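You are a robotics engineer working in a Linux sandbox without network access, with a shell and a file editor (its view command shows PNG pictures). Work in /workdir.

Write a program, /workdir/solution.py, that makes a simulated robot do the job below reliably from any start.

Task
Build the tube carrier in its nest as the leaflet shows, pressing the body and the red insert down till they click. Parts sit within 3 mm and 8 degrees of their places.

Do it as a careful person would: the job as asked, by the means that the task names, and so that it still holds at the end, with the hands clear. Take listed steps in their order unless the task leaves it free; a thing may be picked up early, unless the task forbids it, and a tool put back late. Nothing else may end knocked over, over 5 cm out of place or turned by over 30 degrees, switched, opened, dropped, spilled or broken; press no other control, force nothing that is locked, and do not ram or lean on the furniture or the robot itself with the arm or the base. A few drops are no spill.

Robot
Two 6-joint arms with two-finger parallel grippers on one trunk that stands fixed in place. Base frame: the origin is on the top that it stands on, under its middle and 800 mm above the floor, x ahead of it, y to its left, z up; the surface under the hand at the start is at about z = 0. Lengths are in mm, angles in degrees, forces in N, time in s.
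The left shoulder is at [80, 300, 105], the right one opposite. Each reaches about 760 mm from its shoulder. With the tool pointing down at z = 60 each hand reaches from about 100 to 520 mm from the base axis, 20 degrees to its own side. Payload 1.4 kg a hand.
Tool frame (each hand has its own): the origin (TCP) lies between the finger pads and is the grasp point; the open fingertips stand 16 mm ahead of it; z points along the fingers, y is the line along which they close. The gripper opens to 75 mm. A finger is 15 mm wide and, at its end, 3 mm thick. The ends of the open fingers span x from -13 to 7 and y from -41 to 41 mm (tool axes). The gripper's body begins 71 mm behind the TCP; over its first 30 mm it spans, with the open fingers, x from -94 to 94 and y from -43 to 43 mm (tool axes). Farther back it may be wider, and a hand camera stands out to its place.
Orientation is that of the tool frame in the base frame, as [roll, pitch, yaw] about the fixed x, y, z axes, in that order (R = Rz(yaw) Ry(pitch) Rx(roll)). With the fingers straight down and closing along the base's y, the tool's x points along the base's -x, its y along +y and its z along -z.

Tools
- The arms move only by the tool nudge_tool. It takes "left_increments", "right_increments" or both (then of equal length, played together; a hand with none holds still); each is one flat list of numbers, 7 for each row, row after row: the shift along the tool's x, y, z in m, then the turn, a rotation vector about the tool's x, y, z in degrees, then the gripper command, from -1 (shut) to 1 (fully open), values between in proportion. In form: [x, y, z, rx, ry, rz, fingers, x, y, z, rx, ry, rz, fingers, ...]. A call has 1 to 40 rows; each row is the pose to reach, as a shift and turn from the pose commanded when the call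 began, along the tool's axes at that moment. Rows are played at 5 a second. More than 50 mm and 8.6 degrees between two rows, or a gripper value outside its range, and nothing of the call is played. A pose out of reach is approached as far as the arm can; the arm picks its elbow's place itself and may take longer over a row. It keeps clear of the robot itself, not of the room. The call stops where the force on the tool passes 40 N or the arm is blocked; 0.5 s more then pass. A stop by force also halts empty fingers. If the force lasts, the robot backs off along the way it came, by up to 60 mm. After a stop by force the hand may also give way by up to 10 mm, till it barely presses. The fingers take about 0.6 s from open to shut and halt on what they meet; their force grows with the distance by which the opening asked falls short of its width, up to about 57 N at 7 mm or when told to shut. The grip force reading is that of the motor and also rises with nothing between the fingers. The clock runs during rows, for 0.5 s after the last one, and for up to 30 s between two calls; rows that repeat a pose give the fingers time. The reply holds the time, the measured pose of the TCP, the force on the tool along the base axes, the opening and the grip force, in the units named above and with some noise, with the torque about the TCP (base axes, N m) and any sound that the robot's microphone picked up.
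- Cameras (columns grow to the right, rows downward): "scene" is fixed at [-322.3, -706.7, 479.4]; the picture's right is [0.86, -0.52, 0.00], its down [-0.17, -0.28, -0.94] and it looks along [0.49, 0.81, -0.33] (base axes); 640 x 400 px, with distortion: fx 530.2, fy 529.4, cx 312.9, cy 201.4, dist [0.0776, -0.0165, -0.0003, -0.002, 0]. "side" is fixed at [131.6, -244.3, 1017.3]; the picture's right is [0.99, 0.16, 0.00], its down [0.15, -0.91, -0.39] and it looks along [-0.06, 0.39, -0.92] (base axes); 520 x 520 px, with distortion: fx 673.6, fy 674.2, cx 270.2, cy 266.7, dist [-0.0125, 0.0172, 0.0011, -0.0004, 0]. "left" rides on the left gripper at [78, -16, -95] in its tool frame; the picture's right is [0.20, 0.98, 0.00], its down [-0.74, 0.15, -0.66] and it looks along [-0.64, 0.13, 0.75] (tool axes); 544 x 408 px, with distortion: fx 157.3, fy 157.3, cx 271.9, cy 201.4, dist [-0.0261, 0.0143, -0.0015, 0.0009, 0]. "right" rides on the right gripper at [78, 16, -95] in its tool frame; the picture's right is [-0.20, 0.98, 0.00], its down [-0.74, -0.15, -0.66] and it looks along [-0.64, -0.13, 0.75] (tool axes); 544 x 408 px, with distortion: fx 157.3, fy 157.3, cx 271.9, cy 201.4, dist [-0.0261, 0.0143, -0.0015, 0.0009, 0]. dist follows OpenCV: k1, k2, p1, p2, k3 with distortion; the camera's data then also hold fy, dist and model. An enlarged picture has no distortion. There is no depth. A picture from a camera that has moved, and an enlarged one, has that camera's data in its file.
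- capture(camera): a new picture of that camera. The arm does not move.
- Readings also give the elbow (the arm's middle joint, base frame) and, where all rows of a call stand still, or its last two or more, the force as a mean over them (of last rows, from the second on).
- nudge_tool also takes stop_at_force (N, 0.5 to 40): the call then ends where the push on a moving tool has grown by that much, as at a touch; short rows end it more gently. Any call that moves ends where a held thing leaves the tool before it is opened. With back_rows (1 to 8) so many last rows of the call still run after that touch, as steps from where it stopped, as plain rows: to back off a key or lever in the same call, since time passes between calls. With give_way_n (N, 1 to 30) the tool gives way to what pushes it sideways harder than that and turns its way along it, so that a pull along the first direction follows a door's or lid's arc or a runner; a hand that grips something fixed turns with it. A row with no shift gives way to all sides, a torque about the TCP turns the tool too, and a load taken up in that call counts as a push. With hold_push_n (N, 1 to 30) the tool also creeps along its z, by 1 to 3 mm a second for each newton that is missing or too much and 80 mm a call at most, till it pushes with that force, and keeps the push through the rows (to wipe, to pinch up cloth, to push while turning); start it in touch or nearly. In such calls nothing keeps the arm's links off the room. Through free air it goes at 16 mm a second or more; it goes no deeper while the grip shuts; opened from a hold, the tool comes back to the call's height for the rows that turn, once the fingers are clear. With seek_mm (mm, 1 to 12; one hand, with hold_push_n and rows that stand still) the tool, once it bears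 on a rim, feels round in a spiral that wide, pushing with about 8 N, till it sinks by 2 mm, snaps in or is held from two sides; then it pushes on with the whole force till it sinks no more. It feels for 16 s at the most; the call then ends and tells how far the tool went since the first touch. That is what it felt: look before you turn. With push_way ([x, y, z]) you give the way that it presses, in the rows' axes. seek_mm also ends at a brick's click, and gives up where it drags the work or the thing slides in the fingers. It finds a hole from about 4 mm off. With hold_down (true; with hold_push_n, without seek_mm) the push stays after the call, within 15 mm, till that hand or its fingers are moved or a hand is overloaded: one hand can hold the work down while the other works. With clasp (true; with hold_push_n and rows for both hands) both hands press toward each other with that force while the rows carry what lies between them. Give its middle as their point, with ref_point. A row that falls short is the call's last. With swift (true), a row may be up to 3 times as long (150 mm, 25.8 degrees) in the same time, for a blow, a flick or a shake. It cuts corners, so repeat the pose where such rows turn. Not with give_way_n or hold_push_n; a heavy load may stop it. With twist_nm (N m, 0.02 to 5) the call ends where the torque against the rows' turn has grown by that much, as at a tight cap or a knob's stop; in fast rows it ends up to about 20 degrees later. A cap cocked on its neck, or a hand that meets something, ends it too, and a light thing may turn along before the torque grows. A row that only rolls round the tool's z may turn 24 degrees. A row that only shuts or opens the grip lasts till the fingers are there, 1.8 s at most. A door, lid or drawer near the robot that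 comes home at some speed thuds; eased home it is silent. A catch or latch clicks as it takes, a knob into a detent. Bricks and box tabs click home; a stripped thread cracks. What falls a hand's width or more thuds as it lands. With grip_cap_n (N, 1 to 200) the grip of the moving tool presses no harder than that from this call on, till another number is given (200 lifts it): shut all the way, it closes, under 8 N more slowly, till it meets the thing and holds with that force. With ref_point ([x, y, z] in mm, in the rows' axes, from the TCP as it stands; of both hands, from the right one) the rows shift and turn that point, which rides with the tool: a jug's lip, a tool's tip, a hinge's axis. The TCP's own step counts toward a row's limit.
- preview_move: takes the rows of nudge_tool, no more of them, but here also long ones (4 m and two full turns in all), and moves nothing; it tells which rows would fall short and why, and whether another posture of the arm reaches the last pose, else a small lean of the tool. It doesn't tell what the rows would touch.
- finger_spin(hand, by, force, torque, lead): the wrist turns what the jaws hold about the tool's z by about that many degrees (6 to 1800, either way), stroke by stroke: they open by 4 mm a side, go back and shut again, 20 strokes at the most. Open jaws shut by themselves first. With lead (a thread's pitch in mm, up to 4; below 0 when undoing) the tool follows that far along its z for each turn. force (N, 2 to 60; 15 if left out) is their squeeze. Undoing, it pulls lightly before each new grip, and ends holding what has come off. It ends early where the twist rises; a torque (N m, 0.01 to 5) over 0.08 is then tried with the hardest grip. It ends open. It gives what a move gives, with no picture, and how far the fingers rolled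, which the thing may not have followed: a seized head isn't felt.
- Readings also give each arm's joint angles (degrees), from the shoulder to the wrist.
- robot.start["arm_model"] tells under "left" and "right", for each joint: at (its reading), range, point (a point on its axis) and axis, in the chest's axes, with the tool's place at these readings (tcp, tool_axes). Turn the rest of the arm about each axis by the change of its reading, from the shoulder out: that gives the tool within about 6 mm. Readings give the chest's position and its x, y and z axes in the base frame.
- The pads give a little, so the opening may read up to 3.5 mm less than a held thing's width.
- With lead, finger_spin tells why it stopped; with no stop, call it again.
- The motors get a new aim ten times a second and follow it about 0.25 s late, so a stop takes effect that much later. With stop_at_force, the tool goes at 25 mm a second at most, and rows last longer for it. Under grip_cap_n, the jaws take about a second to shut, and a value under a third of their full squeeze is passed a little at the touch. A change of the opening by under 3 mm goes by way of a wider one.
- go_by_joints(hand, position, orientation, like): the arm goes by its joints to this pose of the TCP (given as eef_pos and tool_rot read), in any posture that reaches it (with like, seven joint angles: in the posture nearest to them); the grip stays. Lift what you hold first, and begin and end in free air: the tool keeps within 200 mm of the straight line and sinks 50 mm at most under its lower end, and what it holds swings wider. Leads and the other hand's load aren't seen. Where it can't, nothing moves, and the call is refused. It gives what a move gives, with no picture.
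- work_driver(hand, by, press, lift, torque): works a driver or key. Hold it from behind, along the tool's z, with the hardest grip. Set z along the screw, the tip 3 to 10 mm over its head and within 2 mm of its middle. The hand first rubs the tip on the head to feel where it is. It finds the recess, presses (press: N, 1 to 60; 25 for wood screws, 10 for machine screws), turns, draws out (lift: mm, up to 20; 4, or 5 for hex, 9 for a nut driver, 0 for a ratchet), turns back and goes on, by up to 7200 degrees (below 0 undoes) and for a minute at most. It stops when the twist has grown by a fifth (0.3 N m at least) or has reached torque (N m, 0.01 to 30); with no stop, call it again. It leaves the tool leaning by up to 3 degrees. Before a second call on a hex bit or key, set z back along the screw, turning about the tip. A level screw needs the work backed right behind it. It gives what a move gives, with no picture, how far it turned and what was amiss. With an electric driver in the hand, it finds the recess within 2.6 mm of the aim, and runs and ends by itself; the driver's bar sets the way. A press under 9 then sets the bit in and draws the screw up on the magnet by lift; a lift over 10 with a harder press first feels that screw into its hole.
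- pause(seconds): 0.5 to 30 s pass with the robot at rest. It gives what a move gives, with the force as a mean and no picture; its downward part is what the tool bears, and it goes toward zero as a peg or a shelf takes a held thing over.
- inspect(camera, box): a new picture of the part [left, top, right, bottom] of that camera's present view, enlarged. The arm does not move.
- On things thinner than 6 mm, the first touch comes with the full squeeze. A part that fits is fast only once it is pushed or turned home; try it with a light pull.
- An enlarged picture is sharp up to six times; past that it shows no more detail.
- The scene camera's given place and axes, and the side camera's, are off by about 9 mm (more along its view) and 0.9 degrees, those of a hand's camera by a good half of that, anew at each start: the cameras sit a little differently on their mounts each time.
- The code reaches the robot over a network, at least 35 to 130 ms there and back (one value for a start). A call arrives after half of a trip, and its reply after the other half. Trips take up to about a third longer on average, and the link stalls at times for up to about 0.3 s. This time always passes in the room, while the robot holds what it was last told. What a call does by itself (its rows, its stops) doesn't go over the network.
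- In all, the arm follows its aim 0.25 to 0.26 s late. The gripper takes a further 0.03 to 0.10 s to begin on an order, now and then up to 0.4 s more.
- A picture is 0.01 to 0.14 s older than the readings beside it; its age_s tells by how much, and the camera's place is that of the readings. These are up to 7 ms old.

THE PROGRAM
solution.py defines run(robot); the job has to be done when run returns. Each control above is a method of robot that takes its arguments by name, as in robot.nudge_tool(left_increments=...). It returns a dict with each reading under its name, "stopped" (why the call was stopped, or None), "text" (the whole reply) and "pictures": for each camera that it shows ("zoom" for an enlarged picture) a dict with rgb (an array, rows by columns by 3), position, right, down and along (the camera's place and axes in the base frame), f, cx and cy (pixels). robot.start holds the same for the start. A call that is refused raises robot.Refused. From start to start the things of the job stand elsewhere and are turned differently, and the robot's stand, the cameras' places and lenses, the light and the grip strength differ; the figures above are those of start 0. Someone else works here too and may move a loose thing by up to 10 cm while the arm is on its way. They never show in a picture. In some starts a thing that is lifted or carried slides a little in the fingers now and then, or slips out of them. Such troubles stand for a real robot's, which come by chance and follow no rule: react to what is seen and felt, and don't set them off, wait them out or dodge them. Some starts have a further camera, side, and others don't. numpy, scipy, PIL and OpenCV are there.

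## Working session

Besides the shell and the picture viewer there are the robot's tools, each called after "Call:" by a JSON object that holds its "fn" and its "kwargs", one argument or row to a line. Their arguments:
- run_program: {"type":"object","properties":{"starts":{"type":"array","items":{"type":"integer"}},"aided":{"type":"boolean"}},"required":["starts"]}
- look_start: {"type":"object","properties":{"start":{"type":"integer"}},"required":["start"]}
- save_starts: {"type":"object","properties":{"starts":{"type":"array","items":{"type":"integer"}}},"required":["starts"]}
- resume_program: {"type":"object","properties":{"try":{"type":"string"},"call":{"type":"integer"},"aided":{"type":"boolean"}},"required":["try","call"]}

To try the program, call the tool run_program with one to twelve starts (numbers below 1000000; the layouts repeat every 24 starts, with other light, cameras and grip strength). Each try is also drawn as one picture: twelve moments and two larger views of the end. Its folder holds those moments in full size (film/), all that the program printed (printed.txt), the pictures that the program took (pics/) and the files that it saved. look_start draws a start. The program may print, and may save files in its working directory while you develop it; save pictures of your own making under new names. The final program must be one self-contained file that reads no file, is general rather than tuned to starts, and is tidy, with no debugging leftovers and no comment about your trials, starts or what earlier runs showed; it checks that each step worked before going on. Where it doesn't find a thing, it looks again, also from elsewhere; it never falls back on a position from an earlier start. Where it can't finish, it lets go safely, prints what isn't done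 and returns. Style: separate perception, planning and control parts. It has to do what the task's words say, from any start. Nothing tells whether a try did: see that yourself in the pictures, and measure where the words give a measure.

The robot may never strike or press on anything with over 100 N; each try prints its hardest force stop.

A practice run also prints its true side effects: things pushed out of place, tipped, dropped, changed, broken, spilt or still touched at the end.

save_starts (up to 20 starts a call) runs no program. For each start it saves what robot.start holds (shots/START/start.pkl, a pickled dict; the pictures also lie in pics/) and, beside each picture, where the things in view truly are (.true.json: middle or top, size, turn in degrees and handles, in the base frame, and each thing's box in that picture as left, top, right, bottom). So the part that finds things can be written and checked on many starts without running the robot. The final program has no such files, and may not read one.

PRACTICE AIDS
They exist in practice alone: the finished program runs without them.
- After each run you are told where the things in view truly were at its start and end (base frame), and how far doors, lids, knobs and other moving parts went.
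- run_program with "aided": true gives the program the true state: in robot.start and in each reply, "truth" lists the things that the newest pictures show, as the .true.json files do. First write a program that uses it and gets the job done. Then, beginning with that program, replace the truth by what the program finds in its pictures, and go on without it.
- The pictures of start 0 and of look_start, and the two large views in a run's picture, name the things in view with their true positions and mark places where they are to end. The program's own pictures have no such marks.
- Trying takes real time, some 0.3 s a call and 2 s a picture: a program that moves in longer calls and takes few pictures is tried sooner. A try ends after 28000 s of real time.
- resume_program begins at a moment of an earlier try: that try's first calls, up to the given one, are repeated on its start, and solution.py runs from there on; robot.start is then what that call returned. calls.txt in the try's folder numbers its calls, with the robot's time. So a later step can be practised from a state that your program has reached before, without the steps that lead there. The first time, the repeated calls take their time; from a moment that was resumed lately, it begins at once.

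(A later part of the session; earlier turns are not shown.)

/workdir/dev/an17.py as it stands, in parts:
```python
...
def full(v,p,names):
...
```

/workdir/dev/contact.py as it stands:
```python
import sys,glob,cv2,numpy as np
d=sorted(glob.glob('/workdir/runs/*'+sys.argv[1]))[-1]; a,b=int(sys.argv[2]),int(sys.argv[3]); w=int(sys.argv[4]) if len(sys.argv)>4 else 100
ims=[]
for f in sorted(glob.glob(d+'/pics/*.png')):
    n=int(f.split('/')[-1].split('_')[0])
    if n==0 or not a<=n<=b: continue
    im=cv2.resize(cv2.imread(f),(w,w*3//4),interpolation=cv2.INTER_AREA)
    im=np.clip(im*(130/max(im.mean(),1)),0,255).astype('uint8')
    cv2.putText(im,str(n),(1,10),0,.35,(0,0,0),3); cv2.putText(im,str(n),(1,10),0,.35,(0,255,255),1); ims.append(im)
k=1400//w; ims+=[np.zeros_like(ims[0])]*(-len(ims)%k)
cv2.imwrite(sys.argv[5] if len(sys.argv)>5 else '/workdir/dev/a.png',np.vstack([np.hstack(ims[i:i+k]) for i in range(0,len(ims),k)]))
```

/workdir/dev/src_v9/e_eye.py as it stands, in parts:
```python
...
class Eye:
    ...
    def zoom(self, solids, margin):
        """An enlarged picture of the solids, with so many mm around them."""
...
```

Call:
{"fn": "run_program", "kwargs": {
  "starts": [158,159,160,161,162,163,164,165,166,167,168,169]
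}}

```text
start 158: the program ran to its end; ended at 226 s after 287 calls; force stops 0; side effects: none; picture: runs/062_start158/film.png
truly, at the start (base frame, mm): ribbed carrier foot middle [90.0, 126.0, 9.0], turned 58.0 degrees; brass ballast ring middle [117.0, 38.0, 6.0], turned 148.0 degrees; blue chip capsule middle [108.0, -125.0, 6.0], turned -113.0 degrees; numbered carrier body middle [224.0, 280.0, 15.0], turned 42.0 degrees; red funnel insert middle [222.0, 174.0, 14.0], turned 119.0 degrees; red plug middle [377.0, -277.0, 7.0], turned -90.0 degrees; blue plug middle [377.0, -343.0, 7.0], turned -90.0 degrees; red plug middle [377.0, -213.0, 7.0], turned -90.0 degrees; carrier leaflet middle [444.0, 206.0, 133.0], turned -92.0 degrees; green plug middle [377.0, -147.0, 7.0], turned -90.0 degrees; red lead middle [250.0, -245.0, 3.0]; green plug middle [377.0, -83.0, 7.0], turned -90.0 degrees; green lead middle [250.0, -115.0, 3.0]
truly, at the end (base frame, mm): ribbed carrier foot middle [182.0, 100.0, 15.0], turned 60.0 degrees; brass ballast ring middle [181.0, 101.0, 21.0], turned 167.0 degrees; blue chip capsule middle [181.0, 101.0, 21.0], turned 22.0 degrees; numbered carrier body middle [182.0, 100.0, 38.0], turned -40.0 degrees; red funnel insert middle [182.0, 100.0, 46.0], turned 98.0 degrees; red plug middle [377.0, -277.0, 7.0], turned -90.0 degrees; blue plug middle [377.0, -343.0, 7.0], turned -90.0 degrees; red plug middle [377.0, -213.0, 7.0], turned -90.0 degrees; green plug middle [377.0, -147.0, 7.0], turned -90.0 degrees; red lead middle [250.0, -245.0, 3.0]; carrier leaflet middle [444.0, 206.0, 133.0], turned -92.0 degrees; green plug middle [377.0, -83.0, 7.0], turned -90.0 degrees; green lead middle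 [250.0, -115.0, 3.0]

start 159: the program ran to its end; ended at 262 s after 314 calls; force stops 0; side effects: none; picture: runs/062_start159/film.png
truly, at the start (base frame, mm): ribbed carrier foot middle [289.0, 200.0, 9.0], turned -156.0 degrees; brass ballast ring middle [165.0, 242.0, 6.0], turned 101.0 degrees; blue chip capsule middle [315.0, 129.0, 6.0], turned 68.0 degrees; numbered carrier body middle [294.0, 80.0, 15.0], turned -175.0 degrees; red funnel insert middle [272.0, 139.0, 14.0], turned 42.0 degrees; blue plug middle [377.0, -293.0, 7.0], turned -90.0 degrees; red plug middle [377.0, -227.0, 7.0], turned -90.0 degrees; carrier leaflet middle [471.0, 269.0, 133.0], turned -83.0 degrees; red plug middle [377.0, -163.0, 7.0], turned -90.0 degrees; red lead middle [250.0, -195.0, 3.0]; green plug middle [377.0, -97.0, 7.0], turned -90.0 degrees; green plug middle [377.0, -33.0, 7.0], turned -90.0 degrees; green lead middle [250.0, -65.0, 3.0]
truly, at the end (base frame, mm): ribbed carrier foot middle [183.0, 151.0, 15.0], turned -118.0 degrees; brass ballast ring middle [183.0, 150.0, 21.0], turned 36.0 degrees; blue chip capsule middle [183.0, 150.0, 21.0], turned 63.0 degrees; numbered carrier body middle [183.0, 151.0, 38.0], turned 179.0 degrees; red funnel insert middle [183.0, 151.0, 46.0], turned 31.0 degrees; blue plug middle [377.0, -293.0, 7.0], turned -90.0 degrees; red plug middle [377.0, -227.0, 7.0], turned -90.0 degrees; red plug middle [377.0, -163.0, 7.0], turned -90.0 degrees; red lead middle [250.0, -195.0, 3.0]; carrier leaflet middle [471.0, 269.0, 133.0], turned -83.0 degrees; green plug middle [377.0, -97.0, 7.0], turned -90.0 degrees; green plug middle [377.0, -33.0, 7.0], turned -90.0 degrees; green lead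 middle [250.0, -65.0, 3.0]

start 160: the program ran to its end; ended at 295 s after 339 calls; force stops 0; side effects: none; picture: runs/062_start160/film.png
truly, at the start (base frame, mm): ribbed carrier foot middle [130.0, 439.0, 9.0], turned -89.0 degrees; brass ballast ring middle [167.0, 502.0, 6.0], turned 157.0 degrees; blue chip capsule middle [277.0, 194.0, 6.0], turned 92.0 degrees; numbered carrier body middle [259.0, 308.0, 15.0], turned -85.0 degrees; red funnel insert middle [226.0, 162.0, 14.0], turned 109.0 degrees; blue plug middle [377.0, -193.0, 7.0], turned -90.0 degrees; red plug middle [377.0, -127.0, 7.0], turned -90.0 degrees; red plug middle [377.0, -63.0, 7.0], turned -90.0 degrees; red lead middle [250.0, -95.0, 3.0]; green plug middle [377.0, 3.0, 7.0], turned -90.0 degrees; carrier leaflet middle [449.0, 475.0, 133.0], turned -84.0 degrees; green plug middle [377.0, 67.0, 7.0], turned -90.0 degrees; green lead middle [250.0, 35.0, 3.0]
truly, at the end (base frame, mm): ribbed carrier foot middle [184.0, 250.0, 15.0], turned -77.0 degrees; brass ballast ring middle [185.0, 250.0, 21.0], turned 109.0 degrees; blue chip capsule middle [185.0, 250.0, 21.0], turned 75.0 degrees; numbered carrier body middle [184.0, 250.0, 38.0], turned -78.0 degrees; red funnel insert middle [184.0, 250.0, 46.0], turned 155.0 degrees; blue plug middle [377.0, -193.0, 7.0], turned -90.0 degrees; red plug middle [377.0, -127.0, 7.0], turned -90.0 degrees; green lead middle [250.0, 35.0, 3.0]; red plug middle [377.0, -63.0, 7.0], turned -90.0 degrees; red lead middle [250.0, -95.0, 3.0]; green plug middle [377.0, 67.0, 7.0], turned -90.0 degrees; green plug middle [377.0, 3.0, 7.0], turned -90.0 degrees

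start 161: the program ran to its end; ended at 258 s after 299 calls; force stops 0; side effects: none; picture: runs/062_start161/film.png
truly, at the start (base frame, mm): ribbed carrier foot middle [110.0, 99.0, 9.0], turned 20.0 degrees; brass ballast ring middle [134.0, -100.0, 6.0], turned 119.0 degrees; blue chip capsule middle [109.0, -18.0, 6.0], turned 16.0 degrees; numbered carrier body middle [148.0, 197.0, 15.0], turned -115.0 degrees; red funnel insert middle [256.0, 95.0, 14.0], turned -148.0 degrees; red plug middle [377.0, -327.0, 7.0], turned -90.0 degrees; red plug middle [377.0, -263.0, 7.0], turned -90.0 degrees; blue plug middle [377.0, -393.0, 7.0], turned -90.0 degrees; green plug middle [377.0, -197.0, 7.0], turned -90.0 degrees; carrier leaflet middle [447.0, 228.0, 133.0], turned -88.0 degrees; red lead middle [250.0, -295.0, 3.0]; green plug middle [377.0, -133.0, 7.0], turned -90.0 degrees; green lead middle [250.0, -165.0, 3.0]
truly, at the end (base frame, mm): ribbed carrier foot middle [184.0, 50.0, 15.0], turned 23.0 degrees; brass ballast ring middle [184.0, 50.0, 21.0], turned 85.0 degrees; blue chip capsule middle [183.0, 50.0, 21.0], turned 14.0 degrees; numbered carrier body middle [184.0, 50.0, 38.0], turned -170.0 degrees; red funnel insert middle [184.0, 50.0, 46.0], turned -69.0 degrees; red plug middle [377.0, -327.0, 7.0], turned -90.0 degrees; red plug middle [377.0, -263.0, 7.0], turned -90.0 degrees; blue plug middle [377.0, -393.0, 7.0], turned -90.0 degrees; green plug middle [377.0, -197.0, 7.0], turned -90.0 degrees; red lead middle [250.0, -295.0, 3.0]; green plug middle [377.0, -133.0, 7.0], turned -90.0 degrees; carrier leaflet middle [447.0, 228.0, 133.0], turned -88.0 degrees; green lead middle [250.0, -165.0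, 3.0]

start 162: the program ran to its end; ended at 261 s after 321 calls; force stops 0; side effects: none; picture: runs/062_start162/film.png
truly, at the start (base frame, mm): ribbed carrier foot middle [229.0, 154.0, 9.0], turned -48.0 degrees; brass ballast ring middle [314.0, 7.0, 6.0], turned -154.0 degrees; blue chip capsule middle [243.0, 57.0, 6.0], turned -59.0 degrees; numbered carrier body middle [230.0, 253.0, 15.0], turned -170.0 degrees; red funnel insert middle [21.0, 156.0, 14.0], turned -178.0 degrees; red plug middle [377.0, -327.0, 7.0], turned -90.0 degrees; red plug middle [377.0, -263.0, 7.0], turned -90.0 degrees; blue plug middle [377.0, -393.0, 7.0], turned -90.0 degrees; green plug middle [377.0, -197.0, 7.0], turned -90.0 degrees; red lead middle [250.0, -295.0, 3.0]; green plug middle [377.0, -133.0, 7.0], turned -90.0 degrees; carrier leaflet middle [481.0, 184.0, 133.0], turned -83.0 degrees; green lead middle [250.0, -165.0, 3.0]
truly, at the end (base frame, mm): ribbed carrier foot middle [184.0, 50.0, 15.0], turned -42.0 degrees; brass ballast ring middle [184.0, 49.0, 21.0], turned -165.0 degrees; blue chip capsule middle [185.0, 49.0, 21.0], turned -63.0 degrees; numbered carrier body middle [184.0, 50.0, 38.0], turned 121.0 degrees; red funnel insert middle [184.0, 50.0, 46.0], turned 146.0 degrees; red plug middle [377.0, -327.0, 7.0], turned -90.0 degrees; red plug middle [377.0, -263.0, 7.0], turned -90.0 degrees; blue plug middle [377.0, -393.0, 7.0], turned -90.0 degrees; green plug middle [377.0, -197.0, 7.0], turned -90.0 degrees; red lead middle [250.0, -295.0, 3.0]; green plug middle [377.0, -133.0, 7.0], turned -90.0 degrees; green lead middle [250.0, -165.0, 3.0]; carrier leaflet middle [481.0, 184.0, 133.0], turned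 -83.0 degrees

start 163: the program ran to its end; ended at 211 s after 273 calls; force stops 0; side effects: none; picture: runs/062_start163/film.png
truly, at the start (base frame, mm): ribbed carrier foot middle [249.0, 294.0, 9.0], turned 102.0 degrees; brass ballast ring middle [158.0, 224.0, 6.0], turned 104.0 degrees; blue chip capsule middle [244.0, 147.0, 6.0], turned -10.0 degrees; numbered carrier body middle [208.0, 219.0, 15.0], turned 102.0 degrees; red funnel insert middle [241.0, 94.0, 14.0], turned -170.0 degrees; red plug middle [377.0, -277.0, 7.0], turned -90.0 degrees; blue plug middle [377.0, -343.0, 7.0], turned -90.0 degrees; red plug middle [377.0, -213.0, 7.0], turned -90.0 degrees; carrier leaflet middle [461.0, 254.0, 133.0], turned -86.0 degrees; green plug middle [377.0, -147.0, 7.0], turned -90.0 degrees; red lead middle [250.0, -245.0, 3.0]; green plug middle [377.0, -83.0, 7.0], turned -90.0 degrees; green lead middle [250.0, -115.0, 3.0]
truly, at the end (base frame, mm): ribbed carrier foot middle [184.0, 100.0, 15.0], turned -65.0 degrees; brass ballast ring middle [184.0, 100.0, 21.0], turned 93.0 degrees; blue chip capsule middle [184.0, 100.0, 21.0], turned -89.0 degrees; numbered carrier body middle [184.0, 100.0, 38.0], turned 51.0 degrees; red funnel insert middle [184.0, 100.0, 46.0], turned 140.0 degrees; red plug middle [377.0, -277.0, 7.0], turned -90.0 degrees; blue plug middle [377.0, -343.0, 7.0], turned -90.0 degrees; red plug middle [377.0, -213.0, 7.0], turned -90.0 degrees; green plug middle [377.0, -147.0, 7.0], turned -90.0 degrees; red lead middle [250.0, -245.0, 3.0]; carrier leaflet middle [461.0, 254.0, 133.0], turned -86.0 degrees; green plug middle [377.0, -83.0, 7.0], turned -90.0 degrees; green lead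 middle [250.0, -115.0, 3.0]

start 164: the program ran to its end; ended at 210 s after 263 calls; force stops 0; side effects: none; picture: runs/062_start164/film.png
truly, at the start (base frame, mm): ribbed carrier foot middle [206.0, 249.0, 9.0], turned 36.0 degrees; brass ballast ring middle [190.0, 110.0, 6.0], turned 147.0 degrees; blue chip capsule middle [259.0, -15.0, 6.0], turned -151.0 degrees; numbered carrier body middle [145.0, 165.0, 15.0], turned 48.0 degrees; red funnel insert middle [59.0, -134.0, 14.0], turned 129.0 degrees; carrier leaflet middle [394.0, 211.0, 133.0], turned -89.0 degrees; red plug middle [327.0, -327.0, 7.0], turned -90.0 degrees; red plug middle [327.0, -263.0, 7.0], turned -90.0 degrees; blue plug middle [327.0, -393.0, 7.0], turned -90.0 degrees; green plug middle [327.0, -197.0, 7.0], turned -90.0 degrees; red lead middle [200.0, -295.0, 3.0]; green plug middle [327.0, -133.0, 7.0], turned -90.0 degrees; green lead middle [200.0, -165.0, 3.0]
truly, at the end (base frame, mm): ribbed carrier foot middle [133.0, 50.0, 15.0], turned -48.0 degrees; brass ballast ring middle [133.0, 49.0, 21.0], turned 129.0 degrees; blue chip capsule middle [133.0, 49.0, 21.0], turned -157.0 degrees; numbered carrier body middle [133.0, 50.0, 38.0], turned 3.0 degrees; red funnel insert middle [133.0, 50.0, 46.0], turned 45.0 degrees; red plug middle [327.0, -327.0, 7.0], turned -90.0 degrees; red plug middle [327.0, -263.0, 7.0], turned -90.0 degrees; blue plug middle [327.0, -393.0, 7.0], turned -90.0 degrees; green plug middle [327.0, -197.0, 7.0], turned -90.0 degrees; carrier leaflet middle [394.0, 211.0, 133.0], turned -89.0 degrees; red lead middle [200.0, -295.0, 3.0]; green plug middle [327.0, -133.0, 7.0], turned -90.0 degrees; green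 lead middle [200.0, -165.0, 3.0]

start 165: the program ran to its end; ended at 241 s after 312 calls; force stops 0; side effects: none; picture: runs/062_start165/film.png
truly, at the start (base frame, mm): ribbed carrier foot middle [144.0, 50.0, 9.0], turned -58.0 degrees; brass ballast ring middle [250.0, 39.0, 6.0], turned -163.0 degrees; blue chip capsule middle [228.0, 260.0, 6.0], turned 178.0 degrees; numbered carrier body middle [264.0, 98.0, 15.0], turned 42.0 degrees; red funnel insert middle [219.0, 343.0, 14.0], turned -12.0 degrees; blue plug middle [377.0, -293.0, 7.0], turned -90.0 degrees; red plug middle [377.0, -227.0, 7.0], turned -90.0 degrees; carrier leaflet middle [412.0, 392.0, 133.0], turned -86.0 degrees; red plug middle [377.0, -163.0, 7.0], turned -90.0 degrees; red lead middle [250.0, -195.0, 3.0]; green plug middle [377.0, -97.0, 7.0], turned -90.0 degrees; green plug middle [377.0, -33.0, 7.0], turned -90.0 degrees; green lead middle [250.0, -65.0, 3.0]
truly, at the end (base frame, mm): ribbed carrier foot middle [184.0, 150.0, 15.0], turned -37.0 degrees; brass ballast ring middle [184.0, 149.0, 21.0], turned -151.0 degrees; blue chip capsule middle [184.0, 149.0, 21.0], turned -146.0 degrees; numbered carrier body middle [184.0, 150.0, 38.0], turned 33.0 degrees; red funnel insert middle [184.0, 150.0, 46.0], turned -108.0 degrees; blue plug middle [377.0, -293.0, 7.0], turned -90.0 degrees; red plug middle [377.0, -227.0, 7.0], turned -90.0 degrees; red plug middle [377.0, -163.0, 7.0], turned -90.0 degrees; carrier leaflet middle [412.0, 392.0, 133.0], turned -86.0 degrees; red lead middle [250.0, -195.0, 3.0]; green plug middle [377.0, -97.0, 7.0], turned -90.0 degrees; green plug middle [377.0, -33.0, 7.0], turned -90.0 degrees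; green lead middle [250.0, -65.0, 3.0]

start 166: the program ran to its end; ended at 236 s after 291 calls; force stops 0; side effects: none; picture: runs/062_start166/film.png
truly, at the start (base frame, mm): ribbed carrier foot middle [91.0, 96.0, 9.0], turned 89.0 degrees; brass ballast ring middle [254.0, 407.0, 6.0], turned -145.0 degrees; blue chip capsule middle [39.0, 153.0, 6.0], turned -140.0 degrees; numbered carrier body middle [250.0, 211.0, 15.0], turned 49.0 degrees; red funnel insert middle [182.0, 235.0, 14.0], turned 85.0 degrees; blue plug middle [377.0, -293.0, 7.0], turned -90.0 degrees; red plug middle [377.0, -227.0, 7.0], turned -90.0 degrees; carrier leaflet middle [449.0, 320.0, 133.0], turned -90.0 degrees; red plug middle [377.0, -163.0, 7.0], turned -90.0 degrees; red lead middle [250.0, -195.0, 3.0]; green plug middle [377.0, -97.0, 7.0], turned -90.0 degrees; green plug middle [377.0, -33.0, 7.0], turned -90.0 degrees; green lead middle [250.0, -65.0, 3.0]
truly, at the end (base frame, mm): ribbed carrier foot middle [182.0, 151.0, 15.0], turned 115.0 degrees; brass ballast ring middle [182.0, 151.0, 21.0], turned 133.0 degrees; blue chip capsule middle [182.0, 151.0, 21.0], turned -120.0 degrees; numbered carrier body middle [182.0, 151.0, 38.0], turned 23.0 degrees; red funnel insert middle [182.0, 151.0, 46.0], turned 24.0 degrees; blue plug middle [377.0, -293.0, 7.0], turned -90.0 degrees; red plug middle [377.0, -227.0, 7.0], turned -90.0 degrees; red plug middle [377.0, -163.0, 7.0], turned -90.0 degrees; carrier leaflet middle [449.0, 320.0, 133.0], turned -90.0 degrees; red lead middle [250.0, -195.0, 3.0]; green plug middle [377.0, -97.0, 7.0], turned -90.0 degrees; green plug middle [377.0, -33.0, 7.0], turned -90.0 degrees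; green lead middle [250.0, -65.0, 3.0]

start 167: the program ran to its end; ended at 232 s after 287 calls; force stops 0; side effects: none; picture: runs/062_start167/film.png
truly, at the start (base frame, mm): ribbed carrier foot middle [146.0, 247.0, 9.0], turned 140.0 degrees; brass ballast ring middle [93.0, 68.0, 6.0], turned 48.0 degrees; blue chip capsule middle [115.0, -79.0, 6.0], turned -96.0 degrees; numbered carrier body middle [81.0, 167.0, 15.0], turned 79.0 degrees; red funnel insert middle [138.0, 149.0, 14.0], turned -17.0 degrees; red plug middle [377.0, -327.0, 7.0], turned -90.0 degrees; red plug middle [377.0, -263.0, 7.0], turned -90.0 degrees; carrier leaflet middle [422.0, 237.0, 133.0], turned -83.0 degrees; blue plug middle [377.0, -393.0, 7.0], turned -90.0 degrees; green plug middle [377.0, -197.0, 7.0], turned -90.0 degrees; red lead middle [250.0, -295.0, 3.0]; green plug middle [377.0, -133.0, 7.0], turned -90.0 degrees; green lead middle [250.0, -165.0, 3.0]
truly, at the end (base frame, mm): ribbed carrier foot middle [183.0, 49.0, 15.0], turned 70.0 degrees; brass ballast ring middle [183.0, 49.0, 21.0], turned 7.0 degrees; blue chip capsule middle [182.0, 49.0, 21.0], turned -78.0 degrees; numbered carrier body middle [183.0, 49.0, 38.0], turned 68.0 degrees; red funnel insert middle [183.0, 49.0, 46.0], turned -38.0 degrees; red plug middle [377.0, -327.0, 7.0], turned -90.0 degrees; red plug middle [377.0, -263.0, 7.0], turned -90.0 degrees; blue plug middle [377.0, -393.0, 7.0], turned -90.0 degrees; green plug middle [377.0, -197.0, 7.0], turned -90.0 degrees; carrier leaflet middle [422.0, 237.0, 133.0], turned -83.0 degrees; red lead middle [250.0, -295.0, 3.0]; green plug middle [377.0, -133.0, 7.0], turned -90.0 degrees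; green lead middle [250.0, -165.0, 3.0]

start 168: the program ran to its end; ended at 227 s after 272 calls; force stops 0; side effects: none; picture: runs/062_start168/film.png
truly, at the start (base frame, mm): ribbed carrier foot middle [171.0, 138.0, 9.0], turned -89.0 degrees; brass ballast ring middle [175.0, -8.0, 6.0], turned 91.0 degrees; blue chip capsule middle [166.0, -45.0, 6.0], turned -113.0 degrees; numbered carrier body middle [37.0, 160.0, 15.0], turned -123.0 degrees; red funnel insert middle [216.0, 235.0, 14.0], turned 148.0 degrees; red plug middle [327.0, -327.0, 7.0], turned -90.0 degrees; carrier leaflet middle [407.0, 227.0, 133.0], turned -92.0 degrees; red plug middle [327.0, -263.0, 7.0], turned -90.0 degrees; blue plug middle [327.0, -393.0, 7.0], turned -90.0 degrees; green plug middle [327.0, -197.0, 7.0], turned -90.0 degrees; red lead middle [200.0, -295.0, 3.0]; green plug middle [327.0, -133.0, 7.0], turned -90.0 degrees; green lead middle [200.0, -165.0, 3.0]
truly, at the end (base frame, mm): ribbed carrier foot middle [133.0, 49.0, 15.0], turned -107.0 degrees; brass ballast ring middle [132.0, 49.0, 21.0], turned 117.0 degrees; blue chip capsule middle [132.0, 49.0, 21.0], turned -115.0 degrees; numbered carrier body middle [133.0, 49.0, 38.0], turned -57.0 degrees; red funnel insert middle [133.0, 49.0, 46.0], turned 76.0 degrees; red plug middle [327.0, -327.0, 7.0], turned -90.0 degrees; red plug middle [327.0, -263.0, 7.0], turned -90.0 degrees; blue plug middle [327.0, -393.0, 7.0], turned -90.0 degrees; green plug middle [327.0, -197.0, 7.0], turned -90.0 degrees; red lead middle [200.0, -295.0, 3.0]; carrier leaflet middle [407.0, 227.0, 133.0], turned -92.0 degrees; green plug middle [327.0, -133.0, 7.0], turned -90.0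 degrees; green lead middle [200.0, -165.0, 3.0]

start 169: the program ran to its end; ended at 248 s after 313 calls; force stops 0; side effects: none; picture: runs/062_start169/film.png
truly, at the start (base frame, mm): ribbed carrier foot middle [164.0, 141.0, 9.0], turned 147.0 degrees; brass ballast ring middle [288.0, 163.0, 6.0], turned -180.0 degrees; blue chip capsule middle [14.0, 114.0, 6.0], turned -116.0 degrees; numbered carrier body middle [132.0, -79.0, 15.0], turned 66.0 degrees; red funnel insert middle [250.0, 94.0, 14.0], turned 72.0 degrees; red plug middle [377.0, -327.0, 7.0], turned -90.0 degrees; red plug middle [377.0, -263.0, 7.0], turned -90.0 degrees; blue plug middle [377.0, -393.0, 7.0], turned -90.0 degrees; carrier leaflet middle [431.0, 237.0, 133.0], turned -89.0 degrees; green plug middle [377.0, -197.0, 7.0], turned -90.0 degrees; red lead middle [250.0, -295.0, 3.0]; green plug middle [377.0, -133.0, 7.0], turned -90.0 degrees; green lead middle [250.0, -165.0, 3.0]
truly, at the end (base frame, mm): ribbed carrier foot middle [183.0, 50.0, 15.0], turned 140.0 degrees; brass ballast ring middle [183.0, 50.0, 21.0], turned -153.0 degrees; numbered carrier body middle [183.0, 50.0, 38.0], turned 120.0 degrees; red funnel insert middle [183.0, 50.0, 46.0], turned 74.0 degrees; red plug middle [377.0, -327.0, 7.0], turned -90.0 degrees; red plug middle [377.0, -263.0, 7.0], turned -90.0 degrees; blue plug middle [377.0, -393.0, 7.0], turned -90.0 degrees; green plug middle [377.0, -197.0, 7.0], turned -90.0 degrees; carrier leaflet middle [431.0, 237.0, 133.0], turned -89.0 degrees; red lead middle [250.0, -295.0, 3.0]; green plug middle [377.0, -133.0, 7.0], turned -90.0 degrees; green lead middle [250.0, -165.0, 3.0]
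```

```bash
cd /workdir && wc -c runs/062_*/printed.txt | tail -1; python - <<'E'
import glob,cv2,numpy as np
ims=[]
for d in sorted(glob.glob('runs/062_*')):
    f=sorted(glob.glob(d+'/pics/*zoom.png'))[-1]
    im=cv2.resize(cv2.imread(f),(232,174),interpolation=cv2.INTER_AREA)
    cv2.putText(im,d[-3:],(2,14),0,.5,(0,0,0),3); cv2.putText(im,d[-3:],(2,14),0,.5,(0,255,255),1); ims.append(im)
cv2.imwrite('dev/b.png',np.vstack([np.hstack(ims[:6]),np.hstack(ims[6:])]))
E
python dev/contact.py 062_start169 1 999 100 dev/a.png
```

```text
0 total
```

View /workdir/dev/a.png

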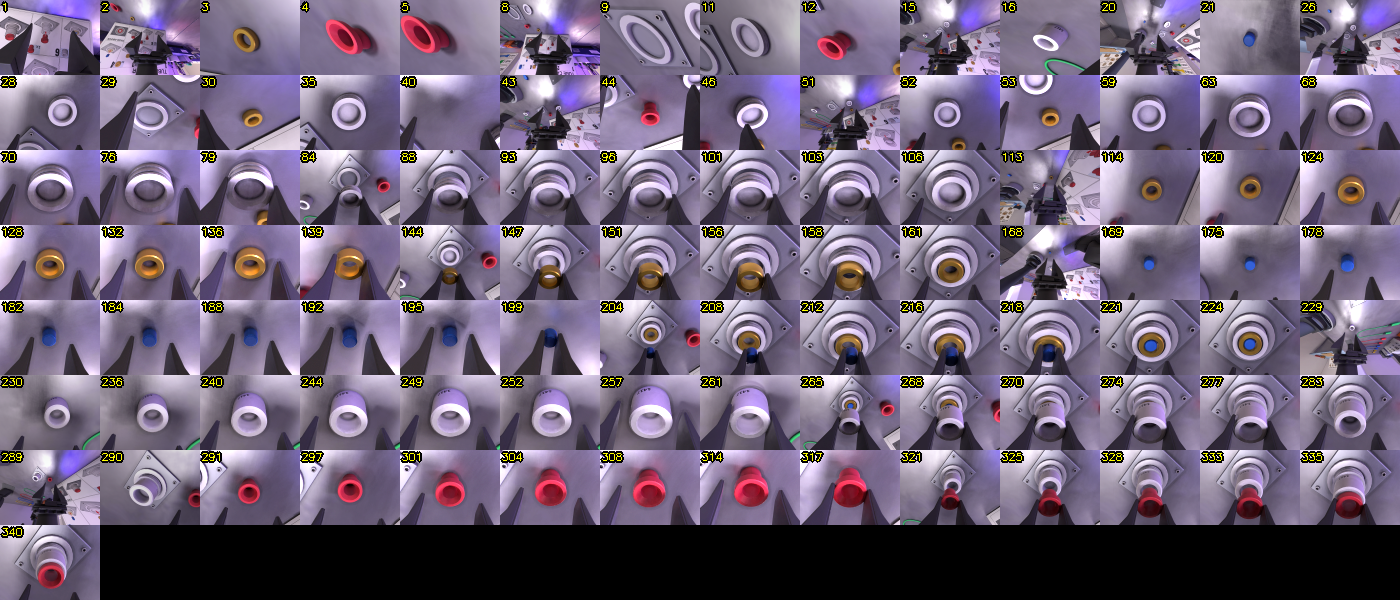

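View /workdir/dev/b.png

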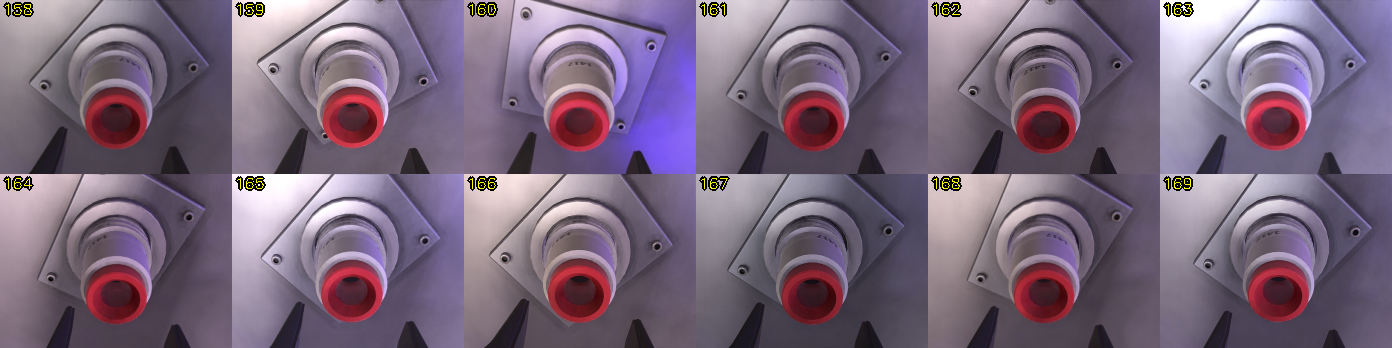

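```bash
cd /workdir && for s in 158 159 160 161 162 163 164 165 166 167 168; do python dev/contact.py 062_start$s 1 999 77 dev/c$s.png; done; python - <<'E'
import cv2,numpy as np
for out,ss in (('a',(158,159,160,161)),('b',(162,163,164,165)),('c',(166,167,168))):
    rows=[]
    for s in ss:
        im=cv2.imread(f'dev/c{s}.png'); bar=np.full((14,im.shape[1],3),255,'uint8'); cv2.putText(bar,f'start {s}',(2,11),0,.4,(0,0,0),1); rows+=[bar,im]
    cv2.imwrite(f'dev/{out}.png',np.vstack(rows))
E
rm dev/c1??.png
```

```text
(no output)
```

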